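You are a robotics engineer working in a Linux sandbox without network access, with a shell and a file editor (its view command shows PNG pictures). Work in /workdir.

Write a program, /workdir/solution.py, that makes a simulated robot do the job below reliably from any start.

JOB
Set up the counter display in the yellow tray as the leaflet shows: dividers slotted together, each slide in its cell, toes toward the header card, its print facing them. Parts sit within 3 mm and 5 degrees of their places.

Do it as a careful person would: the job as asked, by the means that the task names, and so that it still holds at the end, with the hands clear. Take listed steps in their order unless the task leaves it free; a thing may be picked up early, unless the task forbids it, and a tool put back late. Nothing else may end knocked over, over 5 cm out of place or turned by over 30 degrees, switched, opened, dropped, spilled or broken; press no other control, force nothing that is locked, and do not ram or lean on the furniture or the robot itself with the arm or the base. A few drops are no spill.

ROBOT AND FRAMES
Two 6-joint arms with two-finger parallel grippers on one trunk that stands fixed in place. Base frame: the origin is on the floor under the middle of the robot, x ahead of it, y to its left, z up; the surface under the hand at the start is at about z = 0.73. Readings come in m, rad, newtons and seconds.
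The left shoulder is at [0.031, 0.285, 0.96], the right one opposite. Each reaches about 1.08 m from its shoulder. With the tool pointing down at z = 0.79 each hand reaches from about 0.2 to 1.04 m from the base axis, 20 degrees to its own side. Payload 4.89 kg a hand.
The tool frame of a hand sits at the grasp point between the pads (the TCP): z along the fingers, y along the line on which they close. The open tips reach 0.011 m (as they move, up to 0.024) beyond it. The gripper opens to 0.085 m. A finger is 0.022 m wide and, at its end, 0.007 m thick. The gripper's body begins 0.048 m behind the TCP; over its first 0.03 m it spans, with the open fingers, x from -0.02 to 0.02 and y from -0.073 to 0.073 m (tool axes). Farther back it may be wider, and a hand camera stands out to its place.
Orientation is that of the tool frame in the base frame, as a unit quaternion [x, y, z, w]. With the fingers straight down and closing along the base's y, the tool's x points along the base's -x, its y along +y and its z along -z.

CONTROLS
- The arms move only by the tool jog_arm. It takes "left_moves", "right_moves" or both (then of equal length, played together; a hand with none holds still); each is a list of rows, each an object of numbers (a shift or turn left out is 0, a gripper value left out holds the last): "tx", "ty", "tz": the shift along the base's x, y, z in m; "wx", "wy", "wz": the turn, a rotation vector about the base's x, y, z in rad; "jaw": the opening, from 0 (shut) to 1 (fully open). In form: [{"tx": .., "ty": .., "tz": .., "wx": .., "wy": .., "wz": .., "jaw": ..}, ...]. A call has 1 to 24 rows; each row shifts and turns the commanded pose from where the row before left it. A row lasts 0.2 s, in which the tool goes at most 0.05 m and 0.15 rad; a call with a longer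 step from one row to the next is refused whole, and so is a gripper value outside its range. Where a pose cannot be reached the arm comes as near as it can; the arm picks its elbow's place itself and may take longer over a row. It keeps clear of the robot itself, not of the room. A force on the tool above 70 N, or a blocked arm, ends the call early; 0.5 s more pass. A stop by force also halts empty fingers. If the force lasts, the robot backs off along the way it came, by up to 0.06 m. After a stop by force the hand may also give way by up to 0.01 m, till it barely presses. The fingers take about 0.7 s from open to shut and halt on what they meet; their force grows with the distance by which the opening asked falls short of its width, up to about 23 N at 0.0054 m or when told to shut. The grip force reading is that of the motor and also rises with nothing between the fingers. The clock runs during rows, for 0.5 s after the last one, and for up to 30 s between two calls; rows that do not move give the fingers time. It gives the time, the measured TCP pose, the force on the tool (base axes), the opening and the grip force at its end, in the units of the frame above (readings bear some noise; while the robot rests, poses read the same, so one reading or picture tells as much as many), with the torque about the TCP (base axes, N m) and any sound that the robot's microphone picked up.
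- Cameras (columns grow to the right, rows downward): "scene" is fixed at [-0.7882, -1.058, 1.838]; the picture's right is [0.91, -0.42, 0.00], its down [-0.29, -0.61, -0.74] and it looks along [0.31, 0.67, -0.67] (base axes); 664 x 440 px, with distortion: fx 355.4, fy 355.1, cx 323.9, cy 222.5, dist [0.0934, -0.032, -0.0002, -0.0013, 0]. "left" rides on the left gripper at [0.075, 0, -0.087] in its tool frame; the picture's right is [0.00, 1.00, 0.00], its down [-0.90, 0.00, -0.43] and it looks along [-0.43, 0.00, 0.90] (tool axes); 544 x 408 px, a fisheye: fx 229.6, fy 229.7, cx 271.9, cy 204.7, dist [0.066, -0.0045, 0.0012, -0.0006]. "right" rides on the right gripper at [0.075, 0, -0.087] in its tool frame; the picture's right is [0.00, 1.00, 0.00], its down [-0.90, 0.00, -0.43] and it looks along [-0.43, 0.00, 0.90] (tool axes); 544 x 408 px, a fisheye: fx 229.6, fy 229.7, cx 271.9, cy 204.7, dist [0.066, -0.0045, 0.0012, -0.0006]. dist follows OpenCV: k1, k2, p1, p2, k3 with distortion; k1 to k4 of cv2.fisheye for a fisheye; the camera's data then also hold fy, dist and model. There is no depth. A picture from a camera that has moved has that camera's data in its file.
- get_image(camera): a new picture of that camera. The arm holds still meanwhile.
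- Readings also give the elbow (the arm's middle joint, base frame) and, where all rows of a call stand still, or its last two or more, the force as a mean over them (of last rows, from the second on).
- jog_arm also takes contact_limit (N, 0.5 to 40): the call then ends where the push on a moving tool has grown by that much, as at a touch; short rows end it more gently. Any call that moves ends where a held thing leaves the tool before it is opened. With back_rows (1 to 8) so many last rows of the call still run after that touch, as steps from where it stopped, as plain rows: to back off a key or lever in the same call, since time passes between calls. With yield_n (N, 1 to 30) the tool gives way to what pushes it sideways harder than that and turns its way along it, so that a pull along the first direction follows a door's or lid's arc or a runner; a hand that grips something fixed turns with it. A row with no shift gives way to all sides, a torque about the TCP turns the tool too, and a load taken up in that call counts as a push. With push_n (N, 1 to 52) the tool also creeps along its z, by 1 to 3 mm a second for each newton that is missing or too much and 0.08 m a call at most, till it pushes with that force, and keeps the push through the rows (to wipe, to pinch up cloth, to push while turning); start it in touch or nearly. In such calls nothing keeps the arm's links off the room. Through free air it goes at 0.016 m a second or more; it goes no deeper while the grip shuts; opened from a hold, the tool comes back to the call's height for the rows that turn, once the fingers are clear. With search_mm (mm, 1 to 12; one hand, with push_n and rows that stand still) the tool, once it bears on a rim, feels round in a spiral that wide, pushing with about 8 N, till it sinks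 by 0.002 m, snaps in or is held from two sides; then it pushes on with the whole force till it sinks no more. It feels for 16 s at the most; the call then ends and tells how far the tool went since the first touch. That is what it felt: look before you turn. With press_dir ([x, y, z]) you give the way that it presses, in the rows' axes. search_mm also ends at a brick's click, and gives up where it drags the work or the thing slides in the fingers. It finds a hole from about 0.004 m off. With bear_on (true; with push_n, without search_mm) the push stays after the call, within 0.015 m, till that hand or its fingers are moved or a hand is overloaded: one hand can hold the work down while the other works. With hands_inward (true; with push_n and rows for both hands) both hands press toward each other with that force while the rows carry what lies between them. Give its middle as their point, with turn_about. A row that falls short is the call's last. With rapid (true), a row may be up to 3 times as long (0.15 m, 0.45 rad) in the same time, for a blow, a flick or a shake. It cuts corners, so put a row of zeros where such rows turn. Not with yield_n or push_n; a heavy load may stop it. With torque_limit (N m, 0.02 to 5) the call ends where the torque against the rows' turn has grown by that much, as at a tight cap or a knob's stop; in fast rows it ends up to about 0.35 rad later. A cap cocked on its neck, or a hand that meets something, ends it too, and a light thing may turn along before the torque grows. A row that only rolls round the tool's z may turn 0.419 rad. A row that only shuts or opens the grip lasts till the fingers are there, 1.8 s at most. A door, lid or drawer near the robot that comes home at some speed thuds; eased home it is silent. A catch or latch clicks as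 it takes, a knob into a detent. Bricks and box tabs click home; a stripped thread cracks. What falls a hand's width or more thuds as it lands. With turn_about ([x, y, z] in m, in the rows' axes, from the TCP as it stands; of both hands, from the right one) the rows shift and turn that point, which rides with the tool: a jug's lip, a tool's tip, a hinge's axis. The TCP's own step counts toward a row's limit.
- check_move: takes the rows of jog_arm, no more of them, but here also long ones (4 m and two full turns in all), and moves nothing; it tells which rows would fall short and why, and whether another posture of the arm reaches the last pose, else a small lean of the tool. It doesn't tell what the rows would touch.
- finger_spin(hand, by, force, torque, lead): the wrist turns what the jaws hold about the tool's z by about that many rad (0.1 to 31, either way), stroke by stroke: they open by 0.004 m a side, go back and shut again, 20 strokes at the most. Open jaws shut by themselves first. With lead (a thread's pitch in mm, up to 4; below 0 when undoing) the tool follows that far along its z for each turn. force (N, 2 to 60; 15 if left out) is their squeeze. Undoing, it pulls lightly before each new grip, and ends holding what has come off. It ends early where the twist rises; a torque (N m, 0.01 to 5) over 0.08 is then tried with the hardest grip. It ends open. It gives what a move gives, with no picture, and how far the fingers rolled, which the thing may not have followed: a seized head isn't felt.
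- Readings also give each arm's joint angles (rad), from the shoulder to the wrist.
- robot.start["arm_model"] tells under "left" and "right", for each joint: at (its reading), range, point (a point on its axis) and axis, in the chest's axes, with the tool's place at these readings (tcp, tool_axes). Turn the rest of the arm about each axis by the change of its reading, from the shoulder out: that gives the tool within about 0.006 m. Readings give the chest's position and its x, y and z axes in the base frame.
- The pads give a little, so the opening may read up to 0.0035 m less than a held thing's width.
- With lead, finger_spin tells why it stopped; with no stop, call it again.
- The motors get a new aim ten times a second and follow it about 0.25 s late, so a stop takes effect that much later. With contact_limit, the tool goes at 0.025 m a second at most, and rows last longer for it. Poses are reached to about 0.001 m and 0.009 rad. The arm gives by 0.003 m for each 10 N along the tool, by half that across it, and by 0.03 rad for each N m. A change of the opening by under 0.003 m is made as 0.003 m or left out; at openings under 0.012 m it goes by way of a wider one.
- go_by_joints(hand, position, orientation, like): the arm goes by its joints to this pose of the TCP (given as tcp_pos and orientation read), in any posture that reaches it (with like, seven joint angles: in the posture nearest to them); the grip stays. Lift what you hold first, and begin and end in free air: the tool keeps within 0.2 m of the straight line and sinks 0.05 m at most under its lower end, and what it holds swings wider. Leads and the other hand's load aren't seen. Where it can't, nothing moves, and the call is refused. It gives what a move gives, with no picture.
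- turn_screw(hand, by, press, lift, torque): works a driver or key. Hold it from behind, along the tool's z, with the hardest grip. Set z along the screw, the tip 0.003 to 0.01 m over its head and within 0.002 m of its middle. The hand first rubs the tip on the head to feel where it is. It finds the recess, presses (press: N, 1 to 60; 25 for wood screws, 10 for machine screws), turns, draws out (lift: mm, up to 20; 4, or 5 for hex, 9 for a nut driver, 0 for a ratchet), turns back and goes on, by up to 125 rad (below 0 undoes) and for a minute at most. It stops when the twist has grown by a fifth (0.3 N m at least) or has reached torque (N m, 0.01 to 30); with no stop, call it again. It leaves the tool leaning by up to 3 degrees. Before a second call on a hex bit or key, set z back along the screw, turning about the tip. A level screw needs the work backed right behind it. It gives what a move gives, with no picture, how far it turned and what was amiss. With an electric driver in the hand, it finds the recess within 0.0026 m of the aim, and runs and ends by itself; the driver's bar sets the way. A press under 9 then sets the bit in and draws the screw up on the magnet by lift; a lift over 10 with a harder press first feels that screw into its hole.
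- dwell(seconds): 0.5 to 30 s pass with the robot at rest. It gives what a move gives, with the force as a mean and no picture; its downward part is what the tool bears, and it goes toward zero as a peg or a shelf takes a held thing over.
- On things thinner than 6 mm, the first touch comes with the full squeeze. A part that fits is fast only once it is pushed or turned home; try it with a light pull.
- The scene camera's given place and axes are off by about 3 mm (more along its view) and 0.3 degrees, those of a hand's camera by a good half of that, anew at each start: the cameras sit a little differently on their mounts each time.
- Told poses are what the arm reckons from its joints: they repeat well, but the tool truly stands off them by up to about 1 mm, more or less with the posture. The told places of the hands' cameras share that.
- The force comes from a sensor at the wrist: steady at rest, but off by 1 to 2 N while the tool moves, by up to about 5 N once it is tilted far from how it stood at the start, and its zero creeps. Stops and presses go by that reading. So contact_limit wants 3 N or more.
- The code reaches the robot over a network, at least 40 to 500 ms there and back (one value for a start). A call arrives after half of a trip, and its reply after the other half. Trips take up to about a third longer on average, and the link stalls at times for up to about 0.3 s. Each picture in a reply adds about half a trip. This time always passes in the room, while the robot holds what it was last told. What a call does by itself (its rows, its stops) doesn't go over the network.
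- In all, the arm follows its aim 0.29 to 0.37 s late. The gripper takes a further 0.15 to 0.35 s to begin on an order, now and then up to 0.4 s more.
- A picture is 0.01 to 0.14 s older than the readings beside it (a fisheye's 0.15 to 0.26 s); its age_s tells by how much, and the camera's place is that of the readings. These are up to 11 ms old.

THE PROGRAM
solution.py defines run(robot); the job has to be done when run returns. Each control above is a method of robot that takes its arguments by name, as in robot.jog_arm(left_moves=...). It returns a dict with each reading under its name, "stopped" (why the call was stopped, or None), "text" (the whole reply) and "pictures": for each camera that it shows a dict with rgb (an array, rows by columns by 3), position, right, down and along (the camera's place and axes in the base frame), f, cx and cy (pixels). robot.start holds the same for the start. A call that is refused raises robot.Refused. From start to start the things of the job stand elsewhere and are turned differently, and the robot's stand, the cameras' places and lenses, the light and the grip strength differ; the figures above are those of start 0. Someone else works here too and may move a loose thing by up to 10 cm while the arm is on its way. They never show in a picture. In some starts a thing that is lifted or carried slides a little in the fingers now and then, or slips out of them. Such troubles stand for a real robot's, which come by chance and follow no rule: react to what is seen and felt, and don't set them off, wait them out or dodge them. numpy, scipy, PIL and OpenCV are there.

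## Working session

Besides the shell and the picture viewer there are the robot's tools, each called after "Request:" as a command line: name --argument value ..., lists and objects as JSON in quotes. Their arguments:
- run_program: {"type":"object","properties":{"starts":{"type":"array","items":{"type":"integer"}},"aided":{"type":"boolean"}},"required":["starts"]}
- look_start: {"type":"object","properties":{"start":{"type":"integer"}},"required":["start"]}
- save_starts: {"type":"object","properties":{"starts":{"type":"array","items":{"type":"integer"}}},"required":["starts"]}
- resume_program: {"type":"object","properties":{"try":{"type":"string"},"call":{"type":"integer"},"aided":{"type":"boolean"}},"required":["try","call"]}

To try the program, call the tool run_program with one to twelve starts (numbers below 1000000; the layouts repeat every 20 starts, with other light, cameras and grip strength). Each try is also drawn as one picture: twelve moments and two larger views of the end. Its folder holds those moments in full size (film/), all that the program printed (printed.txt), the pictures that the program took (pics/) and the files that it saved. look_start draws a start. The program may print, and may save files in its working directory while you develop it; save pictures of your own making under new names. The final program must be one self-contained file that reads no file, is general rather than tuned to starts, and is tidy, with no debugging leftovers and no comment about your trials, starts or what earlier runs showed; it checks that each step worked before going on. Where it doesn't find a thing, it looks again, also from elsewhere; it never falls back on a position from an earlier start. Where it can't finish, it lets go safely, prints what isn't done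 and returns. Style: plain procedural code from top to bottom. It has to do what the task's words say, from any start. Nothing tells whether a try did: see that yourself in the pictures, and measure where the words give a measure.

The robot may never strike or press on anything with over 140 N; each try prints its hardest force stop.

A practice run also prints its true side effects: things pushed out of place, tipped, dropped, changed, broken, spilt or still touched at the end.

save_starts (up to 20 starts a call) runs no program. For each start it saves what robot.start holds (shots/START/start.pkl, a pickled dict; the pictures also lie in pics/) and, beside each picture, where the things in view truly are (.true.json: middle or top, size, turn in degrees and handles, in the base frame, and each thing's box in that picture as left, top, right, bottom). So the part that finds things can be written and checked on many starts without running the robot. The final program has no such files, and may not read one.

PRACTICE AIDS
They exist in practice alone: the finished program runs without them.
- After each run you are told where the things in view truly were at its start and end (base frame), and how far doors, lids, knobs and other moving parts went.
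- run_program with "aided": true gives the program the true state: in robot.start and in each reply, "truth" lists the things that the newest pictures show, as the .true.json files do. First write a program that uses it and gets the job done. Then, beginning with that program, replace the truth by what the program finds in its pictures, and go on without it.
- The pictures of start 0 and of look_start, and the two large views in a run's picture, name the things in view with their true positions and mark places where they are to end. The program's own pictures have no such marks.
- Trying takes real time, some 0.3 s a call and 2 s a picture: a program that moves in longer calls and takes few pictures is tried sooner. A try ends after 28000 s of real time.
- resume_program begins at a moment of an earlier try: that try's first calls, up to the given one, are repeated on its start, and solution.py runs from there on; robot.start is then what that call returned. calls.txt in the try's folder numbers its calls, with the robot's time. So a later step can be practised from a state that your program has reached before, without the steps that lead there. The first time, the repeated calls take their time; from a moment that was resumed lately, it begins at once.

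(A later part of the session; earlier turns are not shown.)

Request:
run_program --starts '[717,734,735,736,737,738,739,740,741,742,743,744]'

```text
start 717: the program ran to its end; ended at 955 s after 350 calls; force stops 0; side effects: none; picture: runs/049_start717/film.png
truly, at the start (base frame, m): display tray middle [0.84, 0.006, 0.756], turned -89.0 degrees; three-slot divider middle [0.77, 0.31, 0.755], turned -18.0 degrees; one-slot divider middle [0.781, 0.346, 0.755], turned -18.0 degrees; one-slot divider middle [0.758, 0.274, 0.755], turned -18.0 degrees; one-slot divider middle [0.747, 0.238, 0.755], turned -18.0 degrees; header card middle [0.792, 0.38, 0.805], turned -18.0 degrees; blue slide middle [0.92, -0.295, 0.752], turned -92.0 degrees; blue slide middle [0.717, -0.379, 0.752], turned -93.0 degrees; pink slide middle [0.966, -0.482, 0.752], turned -91.0 degrees; pink slide middle [0.701, -0.203, 0.752], turned -92.0 degrees; orange slide middle [0.72, -0.464, 0.752], turned -91.0 degrees; orange slide middle [0.934, -0.217, 0.752], turned -88.0 degrees; green slide middle [0.7, -0.296, 0.752], turned -95.0 degrees; green slide middle [0.892, -0.375, 0.752], turned -91.0 degrees; card stand middle [0.77, 0.31, 0.741], turned -108.0 degrees; yellow sole layer middle [0.705, 0.544, 0.745], turned -90.0 degrees
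truly, at the end (base frame, m): display tray middle [0.763, 0.0, 0.756], turned -90.0 degrees; three-slot divider middle [0.761, 0.0, 0.751], turned -90.0 degrees; one-slot divider middle [0.76, 0.068, 0.751], turned 0.0 degrees; one-slot divider middle [0.76, 0.0, 0.751], turned 0.0 degrees; one-slot divider middle [0.761, -0.067, 0.751], turned 0.0 degrees; header card middle [0.912, 0.001, 0.801], turned -90.0 degrees; blue slide middle [0.833, 0.101, 0.756], turned -91.0 degrees; blue slide middle [0.833, 0.035, 0.756], turned -90.0 degrees; pink slide middle [0.834, -0.033, 0.756], turned -90.0 degrees; pink slide middle [0.834, -0.099, 0.756], turned -91.0 degrees; orange slide middle [0.687, 0.101, 0.756], turned -90.0 degrees; orange slide middle [0.688, 0.035, 0.756], turned -91.0 degrees; green slide middle [0.687, -0.032, 0.756], turned -91.0 degrees; green slide middle [0.688, -0.1, 0.756], turned -90.0 degrees; yellow sole layer middle [0.705, 0.544, 0.745], turned -90.0 degrees; black sole layer middle [0.705, 0.632, 0.745], turned -90.0 degrees
Trying again: the left fingers did not get hold.

start 734: the program ran to its end; ended at 728 s after 334 calls; force stops 0; side effects: none; picture: runs/049_start734/film.png
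truly, at the start (base frame, m): display tray middle [0.687, 0.132, 0.756], turned -88.0 degrees; three-slot divider middle [0.683, 0.425, 0.755], turned 3.0 degrees; one-slot divider middle [0.681, 0.463, 0.755], turned 3.0 degrees; one-slot divider middle [0.685, 0.387, 0.755], turned 3.0 degrees; one-slot divider middle [0.687, 0.349, 0.755], turned 3.0 degrees; header card middle [0.679, 0.498, 0.805], turned 3.0 degrees; blue slide middle [0.776, -0.145, 0.752], turned -93.0 degrees; blue slide middle [0.615, -0.236, 0.752], turned 93.0 degrees; pink slide middle [0.775, -0.323, 0.752], turned -73.0 degrees; pink slide middle [0.6, -0.058, 0.752], turned -88.0 degrees; orange slide middle [0.599, -0.334, 0.752], turned -96.0 degrees; orange slide middle [0.765, -0.064, 0.752], turned -88.0 degrees; green slide middle [0.588, -0.134, 0.752], turned -93.0 degrees; green slide middle [0.772, -0.223, 0.752], turned -86.0 degrees; card stand middle [0.683, 0.425, 0.741], turned -87.0 degrees
truly, at the end (base frame, m): display tray middle [0.684, 0.135, 0.756], turned -89.0 degrees; three-slot divider middle [0.681, 0.135, 0.751], turned -89.0 degrees; one-slot divider middle [0.68, 0.201, 0.751], turned 1.0 degrees; one-slot divider middle [0.681, 0.134, 0.751], turned 1.0 degrees; one-slot divider middle [0.683, 0.067, 0.751], turned 1.0 degrees; header card middle [0.83, 0.139, 0.801], turned -89.0 degrees; blue slide middle [0.752, 0.237, 0.756], turned -88.0 degrees; blue slide middle [0.755, 0.169, 0.756], turned -88.0 degrees; pink slide middle [0.756, 0.102, 0.756], turned -88.0 degrees; pink slide middle [0.758, 0.037, 0.756], turned -89.0 degrees; orange slide middle [0.606, 0.233, 0.756], turned -89.0 degrees; orange slide middle [0.607, 0.167, 0.756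], turned -90.0 degrees; green slide middle [0.61, 0.101, 0.756], turned -89.0 degrees; green slide middle [0.61, 0.034, 0.756], turned -90.0 degrees; card stand middle [0.683, 0.429, 0.741], turned -88.0 degrees; yellow sole layer middle [0.605, 0.694, 0.745], turned -90.0 degrees

start 735: the program ran to its end; ended at 926 s after 368 calls; force stops 0; side effects: none; picture: runs/049_start735/film.png
truly, at the start (base frame, m): display tray middle [0.669, -0.058, 0.756], turned -86.0 degrees; three-slot divider middle [0.754, 0.234, 0.755], turned 16.0 degrees; one-slot divider middle [0.743, 0.271, 0.755], turned 16.0 degrees; one-slot divider middle [0.764, 0.198, 0.755], turned 16.0 degrees; one-slot divider middle [0.775, 0.161, 0.755], turned 16.0 degrees; header card middle [0.734, 0.304, 0.805], turned 16.0 degrees; blue slide middle [0.798, -0.367, 0.752], turned -87.0 degrees; blue slide middle [0.605, -0.431, 0.752], turned -93.0 degrees; pink slide middle [0.878, -0.554, 0.752], turned 79.0 degrees; pink slide middle [0.6, -0.258, 0.752], turned -88.0 degrees; orange slide middle [0.57, -0.534, 0.752], turned -93.0 degrees; orange slide middle [0.797, -0.26, 0.752], turned -88.0 degrees; green slide middle [0.636, -0.354, 0.752], turned -90.0 degrees; green slide middle [0.787, -0.461, 0.752], turned -84.0 degrees; card stand middle [0.754, 0.234, 0.741], turned -74.0 degrees
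truly, at the end (base frame, m): display tray middle [0.669, -0.055, 0.756], turned -87.0 degrees; three-slot divider middle [0.666, -0.055, 0.751], turned -87.0 degrees; one-slot divider middle [0.663, 0.012, 0.751], turned 3.0 degrees; one-slot divider middle [0.666, -0.055, 0.751], turned 3.0 degrees; one-slot divider middle [0.67, -0.122, 0.751], turned 3.0 degrees; header card middle [0.817, -0.047, 0.801], turned -87.0 degrees; blue slide middle [0.733, 0.05, 0.756], turned -87.0 degrees; blue slide middle [0.738, -0.016, 0.756], turned -88.0 degrees; pink slide middle [0.741, -0.083, 0.756], turned -87.0 degrees; pink slide middle [0.745, -0.151, 0.756], turned -88.0 degrees; orange slide middle [0.589, 0.042, 0.756], turned -86.0 degrees; orange slide middle [0.592, -0.025, 0.756], turned -87.0 degrees; green slide middle [0.596, -0.092, 0.756], turned -86.0 degrees; green slide middle [0.599, -0.159, 0.756], turned -88.0 degrees; yellow sole layer middle [0.605, 0.494, 0.745], turned -90.0 degrees; black sole layer middle [0.605, 0.582, 0.745], turned -90.0 degrees
Trying again: the right hand did not get to its place (stopped in row 6 (right hand): the held thing left the tool; the commanded pose is now the measured one).

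start 736: the program ran to its end; ended at 1060 s after 395 calls; force stops 0; side effects: none; picture: runs/049_start736/film.png
truly, at the start (base frame, m): display tray middle [0.758, 0.082, 0.756], turned -92.0 degrees; three-slot divider middle [0.725, 0.372, 0.755], turned 15.0 degrees; one-slot divider middle [0.715, 0.409, 0.755], turned 15.0 degrees; one-slot divider middle [0.735, 0.336, 0.755], turned 15.0 degrees; one-slot divider middle [0.745, 0.299, 0.755], turned 15.0 degrees; header card middle [0.706, 0.443, 0.805], turned 15.0 degrees; blue slide middle [0.913, -0.189, 0.752], turned -84.0 degrees; blue slide middle [0.651, -0.272, 0.752], turned -75.0 degrees; pink slide middle [0.806, -0.361, 0.752], turned -89.0 degrees; pink slide middle [0.65, -0.108, 0.752], turned -88.0 degrees; orange slide middle [0.625, -0.374, 0.752], turned -102.0 degrees; orange slide middle [0.827, -0.106, 0.752], turned -89.0 degrees; green slide middle [0.631, -0.181, 0.752], turned 89.0 degrees; green slide middle [0.813, -0.282, 0.752], turned -82.0 degrees; card stand middle [0.725, 0.372, 0.741], turned -75.0 degrees
truly, at the end (base frame, m): display tray middle [0.724, 0.084, 0.756], turned -92.0 degrees; three-slot divider middle [0.722, 0.084, 0.751], turned -92.0 degrees; one-slot divider middle [0.723, 0.15, 0.751], turned -2.0 degrees; one-slot divider middle [0.722, 0.084, 0.751], turned -2.0 degrees; one-slot divider middle [0.719, 0.016, 0.751], turned -2.0 degrees; header card middle [0.873, 0.078, 0.801], turned -92.0 degrees; blue slide middle [0.798, 0.183, 0.756], turned -93.0 degrees; blue slide middle [0.796, 0.115, 0.756], turned -92.0 degrees; pink slide middle [0.795, 0.049, 0.756], turned -93.0 degrees; pink slide middle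 [0.792, -0.018, 0.756], turned -93.0 degrees; orange slide middle [0.653, 0.187, 0.756], turned -92.0 degrees; orange slide middle [0.651, 0.119, 0.756], turned -93.0 degrees; green slide middle [0.649, 0.053, 0.756], turned -92.0 degrees; green slide middle [0.647, -0.014, 0.756], turned -92.0 degrees; yellow sole layer middle [0.655, 0.644, 0.745], turned -90.0 degrees; card stand middle [0.725, 0.373, 0.741], turned -75.0 degrees
Trying again: the left hand did not get to its place (stopped in row 5 (left hand): the held thing left the tool; the commanded pose is now the measured one).

start 737: the program ran to its end; ended at 773 s after 343 calls; force stops 0; side effects: none; picture: runs/049_start737/film.png
truly, at the start (base frame, m): display tray middle [0.84, 0.006, 0.756], turned -89.0 degrees; three-slot divider middle [0.77, 0.31, 0.755], turned -18.0 degrees; one-slot divider middle [0.781, 0.346, 0.755], turned -18.0 degrees; one-slot divider middle [0.758, 0.274, 0.755], turned -18.0 degrees; one-slot divider middle [0.747, 0.238, 0.755], turned -18.0 degrees; header card middle [0.792, 0.38, 0.805], turned -18.0 degrees; blue slide middle [0.92, -0.295, 0.752], turned -92.0 degrees; blue slide middle [0.717, -0.379, 0.752], turned -93.0 degrees; pink slide middle [0.966, -0.482, 0.752], turned -91.0 degrees; pink slide middle [0.701, -0.203, 0.752], turned -92.0 degrees; orange slide middle [0.72, -0.464, 0.752], turned -91.0 degrees; orange slide middle [0.934, -0.217, 0.752], turned -88.0 degrees; green slide middle [0.7, -0.296, 0.752], turned -95.0 degrees; green slide middle [0.892, -0.375, 0.752], turned -91.0 degrees; card stand middle [0.77, 0.31, 0.741], turned -108.0 degrees
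truly, at the end (base frame, m): display tray middle [0.838, 0.011, 0.756], turned -88.0 degrees; three-slot divider middle [0.836, 0.011, 0.751], turned -88.0 degrees; one-slot divider middle [0.833, 0.078, 0.751], turned 2.0 degrees; one-slot divider middle [0.836, 0.011, 0.751], turned 2.0 degrees; one-slot divider middle [0.838, -0.056, 0.751], turned 2.0 degrees; header card middle [0.986, 0.016, 0.801], turned -88.0 degrees; blue slide middle [0.905, 0.116, 0.756], turned -89.0 degrees; blue slide middle [0.908, 0.049, 0.756], turned -89.0 degrees; pink slide middle [0.911, -0.019, 0.756], turned -89.0 degrees; pink slide middle [0.913, -0.085, 0.756], turned -88.0 degrees; orange slide middle [0.76, 0.11, 0.756], turned -89.0 degrees; orange slide middle [0.763, 0.043, 0.756], turned -89.0 degrees; green slide middle [0.764, -0.024, 0.756], turned -89.0 degrees; green slide middle [0.767, -0.09, 0.756], turned -91.0 degrees; yellow sole layer middle [0.705, 0.544, 0.745], turned -90.0 degrees; black sole layer middle [0.705, 0.632, 0.745], turned -90.0 degrees

start 738: the program ran to its end; ended at 857 s after 384 calls; force stops 0; side effects: none; picture: runs/049_start738/film.png
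truly, at the start (base frame, m): display tray middle [0.691, 0.041, 0.756], turned -86.0 degrees; three-slot divider middle [0.729, 0.364, 0.755], turned 10.0 degrees; one-slot divider middle [0.723, 0.401, 0.755], turned 10.0 degrees; one-slot divider middle [0.736, 0.326, 0.755], turned 10.0 degrees; one-slot divider middle [0.743, 0.289, 0.755], turned 10.0 degrees; header card middle [0.716, 0.435, 0.805], turned 10.0 degrees; blue slide middle [0.784, -0.243, 0.752], turned -91.0 degrees; blue slide middle [0.58, -0.327, 0.752], turned -94.0 degrees; pink slide middle [0.814, -0.453, 0.752], turned 101.0 degrees; pink slide middle [0.614, -0.157, 0.752], turned -86.0 degrees; orange slide middle [0.579, -0.427, 0.752], turned 108.0 degrees; orange slide middle [0.772, -0.171, 0.752], turned -92.0 degrees; green slide middle [0.605, -0.241, 0.752], turned -90.0 degrees; green slide middle [0.872, -0.365, 0.752], turned 85.0 degrees; card stand middle [0.729, 0.364, 0.741], turned -80.0 degrees
truly, at the end (base frame, m): display tray middle [0.689, 0.041, 0.756], turned -86.0 degrees; three-slot divider middle [0.687, 0.04, 0.751], turned -86.0 degrees; one-slot divider middle [0.683, 0.107, 0.751], turned 4.0 degrees; one-slot divider middle [0.686, 0.04, 0.751], turned 4.0 degrees; one-slot divider middle [0.691, -0.027, 0.751], turned 4.0 degrees; header card middle [0.837, 0.049, 0.801], turned -86.0 degrees; blue slide middle [0.755, 0.146, 0.756], turned -87.0 degrees; blue slide middle [0.758, 0.08, 0.756], turned -87.0 degrees; pink slide middle [0.763, 0.011, 0.756], turned -86.0 degrees; pink slide middle [0.767, -0.054, 0.756], turned -87.0 degrees; orange slide middle [0.608, 0.135, 0.756], turned -87.0 degrees; orange slide middle [0.613, 0.07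, 0.756], turned -87.0 degrees; green slide middle [0.617, 0.003, 0.756], turned -88.0 degrees; green slide middle [0.621, -0.063, 0.756], turned -87.0 degrees; yellow sole layer middle [0.605, 0.594, 0.745], turned -90.0 degrees; black sole layer middle [0.605, 0.682, 0.745], turned -90.0 degrees

start 739: the program ran to its end; ended at 764 s after 336 calls; force stops 0; side effects: none; picture: runs/049_start739/film.png
truly, at the start (base frame, m): display tray middle [0.781, 0.083, 0.756], turned -89.0 degrees; three-slot divider middle [0.859, 0.372, 0.755], turned 9.0 degrees; one-slot divider middle [0.853, 0.41, 0.755], turned 9.0 degrees; one-slot divider middle [0.865, 0.335, 0.755], turned 9.0 degrees; one-slot divider middle [0.871, 0.297, 0.755], turned 9.0 degrees; header card middle [0.847, 0.444, 0.805], turned 9.0 degrees; blue slide middle [0.877, -0.201, 0.752], turned -95.0 degrees; blue slide middle [0.691, -0.278, 0.752], turned -86.0 degrees; pink slide middle [0.885, -0.36, 0.752], turned -90.0 degrees; pink slide middle [0.716, -0.118, 0.752], turned -92.0 degrees; orange slide middle [0.689, -0.375, 0.752], turned -105.0 degrees; orange slide middle [0.901, -0.12, 0.752], turned -93.0 degrees; green slide middle [0.694, -0.195, 0.752], turned -92.0 degrees; green slide middle [0.897, -0.282, 0.752], turned -83.0 degrees; card stand middle [0.859, 0.372, 0.741], turned -81.0 degrees
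truly, at the end (base frame, m): display tray middle [0.777, 0.082, 0.756], turned -90.0 degrees; three-slot divider middle [0.775, 0.082, 0.751], turned -90.0 degrees; one-slot divider middle [0.774, 0.149, 0.751], turned 0.0 degrees; one-slot divider middle [0.775, 0.082, 0.751], turned 0.0 degrees; one-slot divider middle [0.775, 0.016, 0.751], turned 0.0 degrees; header card middle [0.926, 0.083, 0.801], turned -90.0 degrees; blue slide middle [0.848, 0.184, 0.756], turned -90.0 degrees; blue slide middle [0.847, 0.116, 0.756], turned -91.0 degrees; pink slide middle [0.848, 0.049, 0.756], turned -89.0 degrees; pink slide middle [0.848, -0.017, 0.756], turned -90.0 degrees; orange slide middle [0.702, 0.183, 0.756], turned -90.0 degrees; orange slide middle [0.702, 0.116, 0.756], turned -91.0 degrees; green slide middle [0.702, 0.048, 0.756], turned -89.0 degrees; green slide middle [0.701, -0.019, 0.756], turned -90.0 degrees; yellow sole layer middle [0.705, 0.644, 0.745], turned -90.0 degrees

start 740: the program ran to its end; ended at 791 s after 329 calls; force stops 0; side effects: none; picture: runs/049_start740/film.png
truly, at the start (base frame, m): display tray middle [0.579, 0.034, 0.756], turned -88.0 degrees; three-slot divider middle [0.572, 0.358, 0.755], turned 18.0 degrees; one-slot divider middle [0.56, 0.394, 0.755], turned 18.0 degrees; one-slot divider middle [0.583, 0.322, 0.755], turned 18.0 degrees; one-slot divider middle [0.595, 0.286, 0.755], turned 18.0 degrees; header card middle [0.549, 0.427, 0.805], turned 18.0 degrees; blue slide middle [0.677, -0.242, 0.752], turned -93.0 degrees; blue slide middle [0.483, -0.337, 0.752], turned -92.0 degrees; pink slide middle [0.65, -0.419, 0.752], turned -90.0 degrees; pink slide middle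 [0.486, -0.161, 0.752], turned -85.0 degrees; orange slide middle [0.473, -0.417, 0.752], turned -86.0 degrees; orange slide middle [0.67, -0.158, 0.752], turned -87.0 degrees; green slide middle [0.494, -0.244, 0.752], turned -88.0 degrees; green slide middle [0.672, -0.324, 0.752], turned -84.0 degrees; card stand middle [0.572, 0.358, 0.741], turned -72.0 degrees; leaflet middle [0.896, -0.149, 0.863], turned -81.0 degrees
truly, at the end (base frame, m): display tray middle [0.581, 0.032, 0.756], turned -88.0 degrees; three-slot divider middle [0.579, 0.032, 0.751], turned -88.0 degrees; one-slot divider middle [0.576, 0.099, 0.751], turned 2.0 degrees; one-slot divider middle [0.579, 0.032, 0.751], turned 2.0 degrees; one-slot divider middle [0.581, -0.035, 0.751], turned 2.0 degrees; header card middle [0.727, 0.039, 0.801], turned -88.0 degrees; blue slide middle [0.648, 0.136, 0.756], turned -87.0 degrees; blue slide middle [0.651, 0.069, 0.756], turned -88.0 degrees; pink slide middle [0.653, 0.001, 0.756], turned -87.0 degrees; pink slide middle [0.656, -0.065, 0.756], turned -88.0 degrees; orange slide middle [0.502, 0.129, 0.756], turned -87.0 degrees; orange slide middle [0.504, 0.063, 0.756], turned -87.0 degrees; green slide middle [0.507, -0.004, 0.756], turned -88.0 degrees; green slide middle [0.51, -0.071, 0.756], turned -87.0 degrees; yellow sole layer middle [0.505, 0.594, 0.745], turned -90.0 degrees; card stand middle [0.572, 0.355, 0.741], turned -72.0 degrees
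Trying again: the orange slide is not where it was.

start 741: the program ran to its end; ended at 654 s after 308 calls; force stops 0; side effects: none; picture: runs/049_start741/film.png
truly, at the start (base frame, m): display tray middle [0.672, 0.055, 0.756], turned -91.0 degrees; three-slot divider middle [0.757, 0.321, 0.755], turned -5.0 degrees; one-slot divider middle [0.76, 0.359, 0.755], turned -5.0 degrees; one-slot divider middle [0.753, 0.283, 0.755], turned -5.0 degrees; one-slot divider middle [0.75, 0.245, 0.755], turned -5.0 degrees; header card middle [0.763, 0.393, 0.805], turned -5.0 degrees; blue slide middle [0.805, -0.243, 0.752], turned -95.0 degrees; blue slide middle [0.577, -0.318, 0.752], turned -93.0 degrees; pink slide middle [0.898, -0.375, 0.752], turned -82.0 degrees; pink slide middle [0.575, -0.16, 0.752], turned -83.0 degrees; orange slide middle [0.571, -0.393, 0.752], turned -92.0 degrees; orange slide middle [0.794, -0.156, 0.752], turned -97.0 degrees; green slide middle [0.6, -0.242, 0.752], turned -93.0 degrees; green slide middle [0.728, -0.328, 0.752], turned -92.0 degrees; card stand middle [0.757, 0.321, 0.741], turned -95.0 degrees; leaflet middle [1.023, -0.104, 0.863], turned -86.0 degrees
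truly, at the end (base frame, m): display tray middle [0.67, 0.053, 0.756], turned -91.0 degrees; three-slot divider middle [0.668, 0.052, 0.751], turned -91.0 degrees; one-slot divider middle [0.669, 0.12, 0.751], turned -1.0 degrees; one-slot divider middle [0.668, 0.053, 0.751], turned -1.0 degrees; one-slot divider middle [0.667, -0.015, 0.751], turned -1.0 degrees; header card middle [0.82, 0.051, 0.801], turned -91.0 degrees; blue slide middle [0.743, 0.152, 0.756], turned -91.0 degrees; blue slide middle [0.741, 0.086, 0.756], turned -92.0 degrees; pink slide middle [0.741, 0.018, 0.756], turned -91.0 degrees; pink slide middle [0.74, -0.05, 0.756], turned -91.0 degrees; orange slide middle [0.598, 0.155, 0.756], turned -90.0 degrees; orange slide middle [0.596, 0.087, 0.756], turned -92.0 degrees; green slide middle [0.596, 0.021, 0.756], turned -91.0 degrees; green slide middle [0.594, -0.046, 0.756], turned -91.0 degrees; yellow sole layer middle [0.605, 0.594, 0.745], turned -90.0 degrees; black sole layer middle [0.605, 0.682, 0.745], turned -90.0 degrees

start 742: the program ran to its end; ended at 911 s after 400 calls; force stops 0; side effects: none; picture: runs/049_start742/film.png
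truly, at the start (base frame, m): display tray middle [0.775, -0.012, 0.756], turned -91.0 degrees; three-slot divider middle [0.796, 0.304, 0.755], turned 27.0 degrees; one-slot divider middle [0.779, 0.337, 0.755], turned 27.0 degrees; one-slot divider middle [0.814, 0.27, 0.755], turned 27.0 degrees; one-slot divider middle [0.831, 0.236, 0.755], turned 27.0 degrees; header card middle [0.763, 0.368, 0.805], turned 27.0 degrees; blue slide middle [0.86, -0.285, 0.752], turned -88.0 degrees; blue slide middle [0.675, -0.372, 0.752], turned -84.0 degrees; pink slide middle [0.867, -0.465, 0.752], turned -97.0 degrees; pink slide middle [0.707, -0.202, 0.752], turned -88.0 degrees; orange slide middle [0.702, -0.476, 0.752], turned -103.0 degrees; orange slide middle [0.912, -0.207, 0.752], turned -90.0 degrees; green slide middle [0.69, -0.286, 0.752], turned -95.0 degrees; green slide middle [0.903, -0.376, 0.752], turned -80.0 degrees; card stand middle [0.796, 0.304, 0.741], turned -63.0 degrees
truly, at the end (base frame, m): display tray middle [0.849, -0.016, 0.756], turned -90.0 degrees; three-slot divider middle [0.846, -0.016, 0.751], turned -90.0 degrees; one-slot divider middle [0.847, 0.051, 0.751], turned 0.0 degrees; one-slot divider middle [0.847, -0.016, 0.751], turned 0.0 degrees; one-slot divider middle [0.846, -0.083, 0.751], turned 0.0 degrees; header card middle [0.998, -0.016, 0.801], turned -90.0 degrees; blue slide middle [0.921, 0.085, 0.756], turned -92.0 degrees; blue slide middle [0.919, 0.018, 0.756], turned -91.0 degrees; pink slide middle [0.921, -0.049, 0.756], turned -92.0 degrees; pink slide middle [0.919, -0.118, 0.756], turned -90.0 degrees; orange slide middle [0.775, 0.086, 0.756], turned -91.0 degrees; orange slide middle [0.775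, 0.019, 0.756], turned -91.0 degrees; green slide middle [0.774, -0.049, 0.756], turned -91.0 degrees; green slide middle [0.774, -0.115, 0.756], turned -92.0 degrees; yellow sole layer middle [0.705, 0.544, 0.745], turned -90.0 degrees; black sole layer middle [0.705, 0.632, 0.745], turned -90.0 degrees
Trying again: the left fingers did not get hold.
Trying again: the card is not seated.
Trying again: the right hand did not get to its place (stopped in row 5 (right hand): the held thing left the tool; the commanded pose is now the measured one).

start 743: the program ran to its end; ended at 766 s after 323 calls; force stops 0; side effects: none; picture: runs/049_start743/film.png
truly, at the start (base frame, m): display tray middle [0.673, -0.068, 0.756], turned -89.0 degrees; three-slot divider middle [0.811, 0.217, 0.755], turned 14.0 degrees; one-slot divider middle [0.802, 0.253, 0.755], turned 14.0 degrees; one-slot divider middle [0.82, 0.18, 0.755], turned 14.0 degrees; one-slot divider middle [0.829, 0.143, 0.755], turned 14.0 degrees; header card middle [0.794, 0.287, 0.805], turned 14.0 degrees; blue slide middle [0.786, -0.336, 0.752], turned -85.0 degrees; blue slide middle [0.588, -0.421, 0.752], turned -96.0 degrees; pink slide middle [0.838, -0.524, 0.752], turned -90.0 degrees; pink slide middle [0.599, -0.263, 0.752], turned -84.0 degrees; orange slide middle [0.574, -0.516, 0.752], turned -95.0 degrees; orange slide middle [0.769, -0.256, 0.752], turned -93.0 degrees; green slide middle [0.609, -0.342, 0.752], turned -88.0 degrees; green slide middle [0.805, -0.416, 0.752], turned -86.0 degrees; card stand middle [0.811, 0.217, 0.741], turned -76.0 degrees; leaflet middle [1.03, -0.225, 0.863], turned -91.0 degrees
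truly, at the end (base frame, m): display tray middle [0.672, -0.063, 0.756], turned -89.0 degrees; three-slot divider middle [0.669, -0.063, 0.751], turned -89.0 degrees; one-slot divider middle [0.668, 0.004, 0.751], turned 1.0 degrees; one-slot divider middle [0.669, -0.063, 0.751], turned 1.0 degrees; one-slot divider middle [0.67, -0.131, 0.751], turned 1.0 degrees; header card middle [0.821, -0.061, 0.801], turned -89.0 degrees; blue slide middle [0.742, 0.039, 0.756], turned -90.0 degrees; blue slide middle [0.742, -0.027, 0.756], turned -91.0 degrees; pink slide middle [0.744, -0.095, 0.756], turned -91.0 degrees; pink slide middle [0.745, -0.162, 0.756], turned -90.0 degrees; orange slide middle [0.595, 0.036, 0.756], turned -89.0 degrees; orange slide middle [0.596, -0.03, 0.756], turned -91.0 degrees; green slide middle [0.597, -0.097, 0.756], turned -90.0 degrees; green slide middle [0.598, -0.163, 0.756], turned -90.0 degrees; yellow sole layer middle [0.605, 0.494, 0.745], turned -90.0 degrees; black sole layer middle [0.605, 0.582, 0.745], turned -90.0 degrees

start 744: the program ran to its end; ended at 726 s after 323 calls; force stops 0; side effects: none; picture: runs/049_start744/film.png
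truly, at the start (base frame, m): display tray middle [0.582, 0.162, 0.756], turned -93.0 degrees; three-slot divider middle [0.658, 0.462, 0.755], turned 24.0 degrees; one-slot divider middle [0.643, 0.497, 0.755], turned 24.0 degrees; one-slot divider middle [0.674, 0.428, 0.755], turned 24.0 degrees; one-slot divider middle [0.69, 0.393, 0.755], turned 24.0 degrees; header card middle [0.628, 0.529, 0.805], turned 24.0 degrees; blue slide middle [0.675, -0.126, 0.752], turned -85.0 degrees; blue slide middle [0.488, -0.224, 0.752], turned -86.0 degrees; pink slide middle [0.707, -0.313, 0.752], turned -104.0 degrees; pink slide middle [0.479, -0.047, 0.752], turned -76.0 degrees; orange slide middle [0.536, -0.33, 0.752], turned -99.0 degrees; orange slide middle [0.664, -0.04, 0.752], turned -92.0 degrees; green slide middle [0.493, -0.145, 0.752], turned -85.0 degrees; green slide middle [0.668, -0.224, 0.752], turned -89.0 degrees; card stand middle [0.658, 0.462, 0.741], turned -66.0 degrees; leaflet middle [0.883, 0.025, 0.863], turned -87.0 degrees
truly, at the end (base frame, m): display tray middle [0.582, 0.162, 0.756], turned -93.0 degrees; three-slot divider middle [0.579, 0.163, 0.751], turned -93.0 degrees; one-slot divider middle [0.582, 0.229, 0.751], turned -3.0 degrees; one-slot divider middle [0.579, 0.162, 0.751], turned -3.0 degrees; one-slot divider middle [0.576, 0.095, 0.751], turned -3.0 degrees; header card middle [0.729, 0.154, 0.801], turned -93.0 degrees; blue slide middle [0.657, 0.259, 0.756], turned -92.0 degrees; blue slide middle [0.654, 0.192, 0.756], turned -94.0 degrees; pink slide middle [0.651, 0.125, 0.756], turned -94.0 degrees; pink slide middle [0.648, 0.059, 0.756], turned -95.0 degrees; orange slide middle [0.511, 0.267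, 0.756], turned -93.0 degrees; orange slide middle [0.509, 0.2, 0.756], turned -94.0 degrees; green slide middle [0.505, 0.133, 0.756], turned -93.0 degrees; green slide middle [0.502, 0.066, 0.756], turned -93.0 degrees; card stand middle [0.657, 0.467, 0.741], turned -66.0 degrees; yellow sole layer middle [0.505, 0.694, 0.745], turned -90.0 degrees
```

```bash
cd /workdir && cat dev/verdict.py && cat /tmp/ends.py && cat dev/before.py && ls runs/049_start717 && cmp solution.py bak/solution_049.py && echo same
```

```text
"""verdict.py < text of the run's reply: measures the end truth against the places"""
import re,sys,numpy as np
for line in sys.stdin:
    if line.startswith('start '): print(line[:150].strip())
    if not line.startswith('truly, at the end'): continue
    T=[(n.strip(),np.array(eval(p))*1000,float(a)) for n,p,a in re.findall(r'[:;] ([^;\[]+) middle (\[[^\]]+\]), turned (\S+) degrees',line)]
    _,c,a=[t for t in T if 'tray' in t[0]][0]
    # the turn is rounded to a degree: refine it from the parts themselves
    cells={'blue':(71,1),'pink':(71,-1),'orange':(-75,1),'green':(-75,-1)}
    def errs(yaw):
        r=np.radians(yaw+90); R=np.array([[np.cos(r),np.sin(r)],[-np.sin(r),np.cos(r)]]); out=[]
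        for n,p,t in T:
            q=R@(p-c)[:2]; d=(t-yaw+180)%360-180
            if 'slide' in n:
                x,s=cells[n.split()[0]]; e=min((q-(x,s*y) for y in (33.5,100.5)),key=np.linalg.norm); out.append((n,e,p[2]-756,d))
            elif 'one-slot' in n: out.append((n,min((q-(-2,y) for y in (-67,0,67)),key=np.linalg.norm),p[2]-751,(d)%180-90))
            elif 'three' in n: out.append((n,q-(-2,0),p[2]-751,(d+90)%180-90))
            elif 'header' in n: out.append((n,q-(148.5,0),p[2]-801,d))
        return out
    best=min(np.arange(a-0.5,a+0.51,0.05),key=lambda y:sum(min(np.sum(e[1]**2),25) for e in errs(y)))
    E=errs(best); w=max(E,key=lambda e:np.linalg.norm([*e[1],e[2]]))
    print('   parts %d worst %.1f mm (%s) angle %.1f |'%(len(E),np.linalg.norm([*w[1],w[2]]),w[0],max(abs(e[3]) for e in E)),' '.join('%.1f'%np.linalg.norm([*e[1],e[2]]) for e in E))
exec(open('/workdir/dev/off.py').read())
import sys
ims=[]
for d in sorted(glob.glob('/workdir/runs/%s_*'%sys.argv[1])):
    fs=sorted((f for f in glob.glob(d+'/pics/*_left.png')),key=lambda f:int(f.split('/')[-1].split('_')[0]))
    im=cv2.imread(fs[-1])[:,:,::-1][20:340,130:414]; im=cv2.resize(im,None,fx=1.7,fy=1.7,interpolation=cv2.INTER_CUBIC)[::-1,::-1].copy()
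    cv2.putText(im,d[-3:],(5,25),0,0.8,(255,0,0),2); ims.append(im)
save('/tmp/a.png',tile(ims,4))
"""before.py RUN start[:n] ...: the pictures before and at each fresh start"""
exec(open('/workdir/dev/off.py').read())
import sys
ims=[]
for s in sys.argv[2:]:
    d='/workdir/runs/%s_start%s'%(sys.argv[1],s)
    fs=sorted((f for f in glob.glob(d+'/pics/*.png') if not f.split('/')[-1].startswith('000')),key=lambda f:int(f.split('/')[-1].split('_')[0]))
    J=[json.load(open(f[:-4]+'.json')) for f in fs]
    for i,j in enumerate(J):
        if i>6 and abs(j['position'][2]-1.13)<0.003 and abs(J[i-1]['position'][2]-1.13)>0.003:
            for f in fs[i-2:i+1]:
                im=cv2.imread(f)[:,:,::-1].copy(); cv2.putText(im,s+' '+f.split('/')[-1],(5,25),0,0.8,(255,0,0),2); ims.append(im)
            print(s,fs[i].split('/')[-1])
save('/tmp/a.png',tile(ims,3 if len(ims)<=12 else 6))
calls.txt
film
film.png
pics
printed.txt
solution.py
same
```

```bash
cd /workdir && cat > /tmp/e049.txt <<'EOF'
start 717
truly, at the end (base frame, m): display tray middle [0.763, 0.0, 0.756], turned -90.0 degrees; three-slot divider middle [0.761, 0.0, 0.751], turned -90.0 degrees; one-slot divider middle [0.76, 0.068, 0.751], turned 0.0 degrees; one-slot divider middle [0.76, 0.0, 0.751], turned 0.0 degrees; one-slot divider middle [0.761, -0.067, 0.751], turned 0.0 degrees; header card middle [0.912, 0.001, 0.801], turned -90.0 degrees; blue slide middle [0.833, 0.101, 0.756], turned -91.0 degrees; blue slide middle [0.833, 0.035, 0.756], turned -90.0 degrees; pink slide middle [0.834, -0.033, 0.756], turned -90.0 degrees; pink slide middle [0.834, -0.099, 0.756], turned -91.0 degrees; orange slide middle [0.687, 0.101, 0.756], turned -90.0 degrees; orange slide middle [0.688, 0.035, 0.756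], turned -91.0 degrees; green slide middle [0.687, -0.032, 0.756], turned -91.0 degrees; green slide middle [0.688, -0.1, 0.756], turned -90.0 degrees
start 734
truly, at the end (base frame, m): display tray middle [0.684, 0.135, 0.756], turned -89.0 degrees; three-slot divider middle [0.681, 0.135, 0.751], turned -89.0 degrees; one-slot divider middle [0.68, 0.201, 0.751], turned 1.0 degrees; one-slot divider middle [0.681, 0.134, 0.751], turned 1.0 degrees; one-slot divider middle [0.683, 0.067, 0.751], turned 1.0 degrees; header card middle [0.83, 0.139, 0.801], turned -89.0 degrees; blue slide middle [0.752, 0.237, 0.756], turned -88.0 degrees; blue slide middle [0.755, 0.169, 0.756], turned -88.0 degrees; pink slide middle [0.756, 0.102, 0.756], turned -88.0 degrees; pink slide middle [0.758, 0.037, 0.756], turned -89.0 degrees; orange slide middle [0.606, 0.233, 0.756], turned -89.0 degrees; orange slide middle [0.607, 0.167, 0.756], turned -90.0 degrees; green slide middle [0.61, 0.101, 0.756], turned -89.0 degrees; green slide middle [0.61, 0.034, 0.756], turned -90.0 degrees
start 735
truly, at the end (base frame, m): display tray middle [0.669, -0.055, 0.756], turned -87.0 degrees; three-slot divider middle [0.666, -0.055, 0.751], turned -87.0 degrees; one-slot divider middle [0.663, 0.012, 0.751], turned 3.0 degrees; one-slot divider middle [0.666, -0.055, 0.751], turned 3.0 degrees; one-slot divider middle [0.67, -0.122, 0.751], turned 3.0 degrees; header card middle [0.817, -0.047, 0.801], turned -87.0 degrees; blue slide middle [0.733, 0.05, 0.756], turned -87.0 degrees; blue slide middle [0.738, -0.016, 0.756], turned -88.0 degrees; pink slide middle [0.741, -0.083, 0.756], turned -87.0 degrees; pink slide middle [0.745, -0.151, 0.756], turned -88.0 degrees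; orange slide middle [0.589, 0.042, 0.756], turned -86.0 degrees; orange slide middle [0.592, -0.025, 0.756], turned -87.0 degrees; green slide middle [0.596, -0.092, 0.756], turned -86.0 degrees; green slide middle [0.599, -0.159, 0.756], turned -88.0 degrees
start 736
truly, at the end (base frame, m): display tray middle [0.724, 0.084, 0.756], turned -92.0 degrees; three-slot divider middle [0.722, 0.084, 0.751], turned -92.0 degrees; one-slot divider middle [0.723, 0.15, 0.751], turned -2.0 degrees; one-slot divider middle [0.722, 0.084, 0.751], turned -2.0 degrees; one-slot divider middle [0.719, 0.016, 0.751], turned -2.0 degrees; header card middle [0.873, 0.078, 0.801], turned -92.0 degrees; blue slide middle [0.798, 0.183, 0.756], turned -93.0 degrees; blue slide middle [0.796, 0.115, 0.756], turned -92.0 degrees; pink slide middle [0.795, 0.049, 0.756], turned -93.0 degrees; pink slide middle [0.792, -0.018, 0.756], turned -93.0 degrees; orange slide middle [0.653, 0.187, 0.756], turned -92.0 degrees; orange slide middle [0.651, 0.119, 0.756], turned -93.0 degrees; green slide middle [0.649, 0.053, 0.756], turned -92.0 degrees; green slide middle [0.647, -0.014, 0.756], turned -92.0 degrees
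start 737
truly, at the end (base frame, m): display tray middle [0.838, 0.011, 0.756], turned -88.0 degrees; three-slot divider middle [0.836, 0.011, 0.751], turned -88.0 degrees; one-slot divider middle [0.833, 0.078, 0.751], turned 2.0 degrees; one-slot divider middle [0.836, 0.011, 0.751], turned 2.0 degrees; one-slot divider middle [0.838, -0.056, 0.751], turned 2.0 degrees; header card middle [0.986, 0.016, 0.801], turned -88.0 degrees; blue slide middle [0.905, 0.116, 0.756], turned -89.0 degrees; blue slide middle [0.908, 0.049, 0.756], turned -89.0 degrees; pink slide middle [0.911, -0.019, 0.756], turned -89.0 degrees; pink slide middle [0.913, -0.085, 0.756], turned -88.0 degrees; orange slide middle [0.76, 0.11, 0.756], turned -89.0 degrees; orange slide middle [0.763, 0.043, 0.756], turned -89.0 degrees; green slide middle [0.764, -0.024, 0.756], turned -89.0 degrees; green slide middle [0.767, -0.09, 0.756], turned -91.0 degrees
start 738
truly, at the end (base frame, m): display tray middle [0.689, 0.041, 0.756], turned -86.0 degrees; three-slot divider middle [0.687, 0.04, 0.751], turned -86.0 degrees; one-slot divider middle [0.683, 0.107, 0.751], turned 4.0 degrees; one-slot divider middle [0.686, 0.04, 0.751], turned 4.0 degrees; one-slot divider middle [0.691, -0.027, 0.751], turned 4.0 degrees; header card middle [0.837, 0.049, 0.801], turned -86.0 degrees; blue slide middle [0.755, 0.146, 0.756], turned -87.0 degrees; blue slide middle [0.758, 0.08, 0.756], turned -87.0 degrees; pink slide middle [0.763, 0.011, 0.756], turned -86.0 degrees; pink slide middle [0.767, -0.054, 0.756], turned -87.0 degrees; orange slide middle [0.608, 0.135, 0.756], turned -87.0 degrees; orange slide middle [0.613, 0.07, 0.756], turned -87.0 degrees; green slide middle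 [0.617, 0.003, 0.756], turned -88.0 degrees; green slide middle [0.621, -0.063, 0.756], turned -87.0 degrees
start 739
truly, at the end (base frame, m): display tray middle [0.777, 0.082, 0.756], turned -90.0 degrees; three-slot divider middle [0.775, 0.082, 0.751], turned -90.0 degrees; one-slot divider middle [0.774, 0.149, 0.751], turned 0.0 degrees; one-slot divider middle [0.775, 0.082, 0.751], turned 0.0 degrees; one-slot divider middle [0.775, 0.016, 0.751], turned 0.0 degrees; header card middle [0.926, 0.083, 0.801], turned -90.0 degrees; blue slide middle [0.848, 0.184, 0.756], turned -90.0 degrees; blue slide middle [0.847, 0.116, 0.756], turned -91.0 degrees; pink slide middle [0.848, 0.049, 0.756], turned -89.0 degrees; pink slide middle [0.848, -0.017, 0.756], turned -90.0 degrees; orange slide middle [0.702, 0.183, 0.756], turned -90.0 degrees; orange slide middle [0.702, 0.116, 0.756], turned -91.0 degrees; green slide middle [0.702, 0.048, 0.756], turned -89.0 degrees; green slide middle [0.701, -0.019, 0.756], turned -90.0 degrees
start 740
truly, at the end (base frame, m): display tray middle [0.581, 0.032, 0.756], turned -88.0 degrees; three-slot divider middle [0.579, 0.032, 0.751], turned -88.0 degrees; one-slot divider middle [0.576, 0.099, 0.751], turned 2.0 degrees; one-slot divider middle [0.579, 0.032, 0.751], turned 2.0 degrees; one-slot divider middle [0.581, -0.035, 0.751], turned 2.0 degrees; header card middle [0.727, 0.039, 0.801], turned -88.0 degrees; blue slide middle [0.648, 0.136, 0.756], turned -87.0 degrees; blue slide middle [0.651, 0.069, 0.756], turned -88.0 degrees; pink slide middle [0.653, 0.001, 0.756], turned -87.0 degrees; pink slide middle [0.656, -0.065, 0.756], turned -88.0 degrees; orange slide middle [0.502, 0.129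, 0.756], turned -87.0 degrees; orange slide middle [0.504, 0.063, 0.756], turned -87.0 degrees; green slide middle [0.507, -0.004, 0.756], turned -88.0 degrees; green slide middle [0.51, -0.071, 0.756], turned -87.0 degrees
start 741
truly, at the end (base frame, m): display tray middle [0.67, 0.053, 0.756], turned -91.0 degrees; three-slot divider middle [0.668, 0.052, 0.751], turned -91.0 degrees; one-slot divider middle [0.669, 0.12, 0.751], turned -1.0 degrees; one-slot divider middle [0.668, 0.053, 0.751], turned -1.0 degrees; one-slot divider middle [0.667, -0.015, 0.751], turned -1.0 degrees; header card middle [0.82, 0.051, 0.801], turned -91.0 degrees; blue slide middle [0.743, 0.152, 0.756], turned -91.0 degrees; blue slide middle [0.741, 0.086, 0.756], turned -92.0 degrees; pink slide middle [0.741, 0.018, 0.756], turned -91.0 degrees; pink slide middle [0.74, -0.05, 0.756], turned -91.0 degrees; orange slide middle [0.598, 0.155, 0.756], turned -90.0 degrees; orange slide middle [0.596, 0.087, 0.756], turned -92.0 degrees; green slide middle [0.596, 0.021, 0.756], turned -91.0 degrees; green slide middle [0.594, -0.046, 0.756], turned -91.0 degrees
start 742
truly, at the end (base frame, m): display tray middle [0.849, -0.016, 0.756], turned -90.0 degrees; three-slot divider middle [0.846, -0.016, 0.751], turned -90.0 degrees; one-slot divider middle [0.847, 0.051, 0.751], turned 0.0 degrees; one-slot divider middle [0.847, -0.016, 0.751], turned 0.0 degrees; one-slot divider middle [0.846, -0.083, 0.751], turned 0.0 degrees; header card middle [0.998, -0.016, 0.801], turned -90.0 degrees; blue slide middle [0.921, 0.085, 0.756], turned -92.0 degrees; blue slide middle [0.919, 0.018, 0.756], turned -91.0 degrees; pink slide middle [0.921, -0.049, 0.756], turned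 -92.0 degrees; pink slide middle [0.919, -0.118, 0.756], turned -90.0 degrees; orange slide middle [0.775, 0.086, 0.756], turned -91.0 degrees; orange slide middle [0.775, 0.019, 0.756], turned -91.0 degrees; green slide middle [0.774, -0.049, 0.756], turned -91.0 degrees; green slide middle [0.774, -0.115, 0.756], turned -92.0 degrees
start 743
truly, at the end (base frame, m): display tray middle [0.672, -0.063, 0.756], turned -89.0 degrees; three-slot divider middle [0.669, -0.063, 0.751], turned -89.0 degrees; one-slot divider middle [0.668, 0.004, 0.751], turned 1.0 degrees; one-slot divider middle [0.669, -0.063, 0.751], turned 1.0 degrees; one-slot divider middle [0.67, -0.131, 0.751], turned 1.0 degrees; header card middle [0.821, -0.061, 0.801], turned -89.0 degrees; blue slide middle [0.742, 0.039, 0.756], turned -90.0 degrees; blue slide middle [0.742, -0.027, 0.756], turned -91.0 degrees; pink slide middle [0.744, -0.095, 0.756], turned -91.0 degrees; pink slide middle [0.745, -0.162, 0.756], turned -90.0 degrees; orange slide middle [0.595, 0.036, 0.756], turned -89.0 degrees; orange slide middle [0.596, -0.03, 0.756], turned -91.0 degrees; green slide middle [0.597, -0.097, 0.756], turned -90.0 degrees; green slide middle [0.598, -0.163, 0.756], turned -90.0 degrees
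start 744
truly, at the end (base frame, m): display tray middle [0.582, 0.162, 0.756], turned -93.0 degrees; three-slot divider middle [0.579, 0.163, 0.751], turned -93.0 degrees; one-slot divider middle [0.582, 0.229, 0.751], turned -3.0 degrees; one-slot divider middle [0.579, 0.162, 0.751], turned -3.0 degrees; one-slot divider middle [0.576, 0.095, 0.751], turned -3.0 degrees; header card middle [0.729, 0.154, 0.801], turned -93.0 degrees; blue slide middle [0.657, 0.259, 0.756], turned -92.0 degrees; blue slide middle [0.654, 0.192, 0.756], turned -94.0 degrees; pink slide middle [0.651, 0.125, 0.756], turned -94.0 degrees; pink slide middle [0.648, 0.059, 0.756], turned -95.0 degrees; orange slide middle [0.511, 0.267, 0.756], turned -93.0 degrees; orange slide middle [0.509, 0.2, 0.756], turned -94.0 degrees; green slide middle [0.505, 0.133, 0.756], turned -93.0 degrees; green slide middle [0.502, 0.066, 0.756], turned -93.0 degrees
EOF
python3 dev/verdict.py < /tmp/e049.txt; python3 /tmp/ends.py 049 && cp /tmp/a.png /tmp/ends049.png; for s in 717 735 736 740 742; do echo == $s; cat runs/049_start$s/printed.txt; done; cat /tmp/seq.py
```

```text
start 717
   parts 13 worst 2.1 mm (green slide) angle 1.2 | 0.0 1.3 1.0 0.2 0.7 0.7 1.5 0.3 1.3 1.0 1.8 2.1 0.8
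start 734
   parts 13 worst 2.5 mm (header card) angle 1.3 | 1.0 1.1 1.4 1.1 2.5 0.7 1.3 1.1 1.1 1.1 1.3 1.2 1.8
start 735
   parts 13 worst 1.7 mm (pink slide) angle 1.2 | 1.0 0.3 1.0 0.7 0.4 1.5 1.6 1.7 0.6 1.0 0.8 0.6 0.9
start 736
   parts 13 worst 1.6 mm (header card) angle 1.2 | 0.1 1.5 0.1 1.5 1.6 0.7 0.3 1.2 0.6 0.9 1.2 1.0 1.0
start 737
   parts 13 worst 2.2 mm (green slide) angle 3.1 | 0.1 0.6 0.1 0.5 0.6 2.0 1.9 1.2 1.9 1.5 1.7 1.3 2.2
start 738
   parts 13 worst 1.7 mm (orange slide) angle 1.6 | 0.9 0.8 1.3 1.0 1.2 1.4 1.2 1.4 1.3 1.7 1.0 0.8 1.1
start 739
   parts 13 worst 1.4 mm (green slide) angle 1.2 | 0.0 0.8 0.0 1.0 0.7 1.3 0.9 0.3 1.3 0.8 0.8 0.3 1.4
start 740
   parts 13 worst 2.5 mm (header card) angle 0.7 | 0.1 0.3 0.1 0.7 2.5 0.7 0.8 0.5 0.5 0.3 0.9 0.7 0.5
start 741
   parts 13 worst 1.6 mm (header card) angle 1.0 | 1.0 0.1 0.0 1.0 1.6 0.5 0.9 0.7 1.5 1.4 0.9 1.6 0.7
start 742
   parts 13 worst 1.5 mm (pink slide) angle 1.6 | 1.0 0.4 0.0 0.6 1.0 1.0 1.5 1.5 1.1 1.1 1.3 0.2 1.2
start 743
   parts 13 worst 1.7 mm (green slide) angle 1.8 | 1.0 1.0 1.0 1.4 0.6 0.7 1.5 0.7 0.7 0.6 0.8 0.8 1.7
start 744
   parts 13 worst 1.5 mm (header card) angle 2.1 | 1.3 1.3 1.0 0.7 1.5 0.9 0.6 0.2 0.9 1.4 0.8 0.8 0.7
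== 717
Trying again: the left fingers did not get hold.
== 735
Trying again: the right hand did not get to its place (stopped in row 6 (right hand): the held thing left the tool; the commanded pose is now the measured one).
== 736
Trying again: the left hand did not get to its place (stopped in row 5 (left hand): the held thing left the tool; the commanded pose is now the measured one).
== 740
Trying again: the orange slide is not where it was.
== 742
Trying again: the left fingers did not get hold.
Trying again: the card is not seated.
Trying again: the right hand did not get to its place (stopped in row 5 (right hand): the held thing left the tool; the commanded pose is now the measured one).
exec(open('/workdir/dev/off.py').read())
run,s,a,b,cols,sc,out=sys.argv[1:8]
fs=[f for f in pics(int(run),int(s)) if int(a)<=int(f.split('/')[-1].split('_')[0])<=int(b)]
ims=[]
for f in fs:
    im=cv2.imread(f)[:,:,::-1][::-1,::-1].copy(); cv2.putText(im,f.split('/')[-1],(5,25),0,0.9,(255,0,0),2); ims.append(cv2.resize(im,None,fx=float(sc),fy=float(sc),interpolation=cv2.INTER_AREA))
print([f.split('/')[-1][:-4] for f in fs])
save(out,tile(ims,int(cols)))
```

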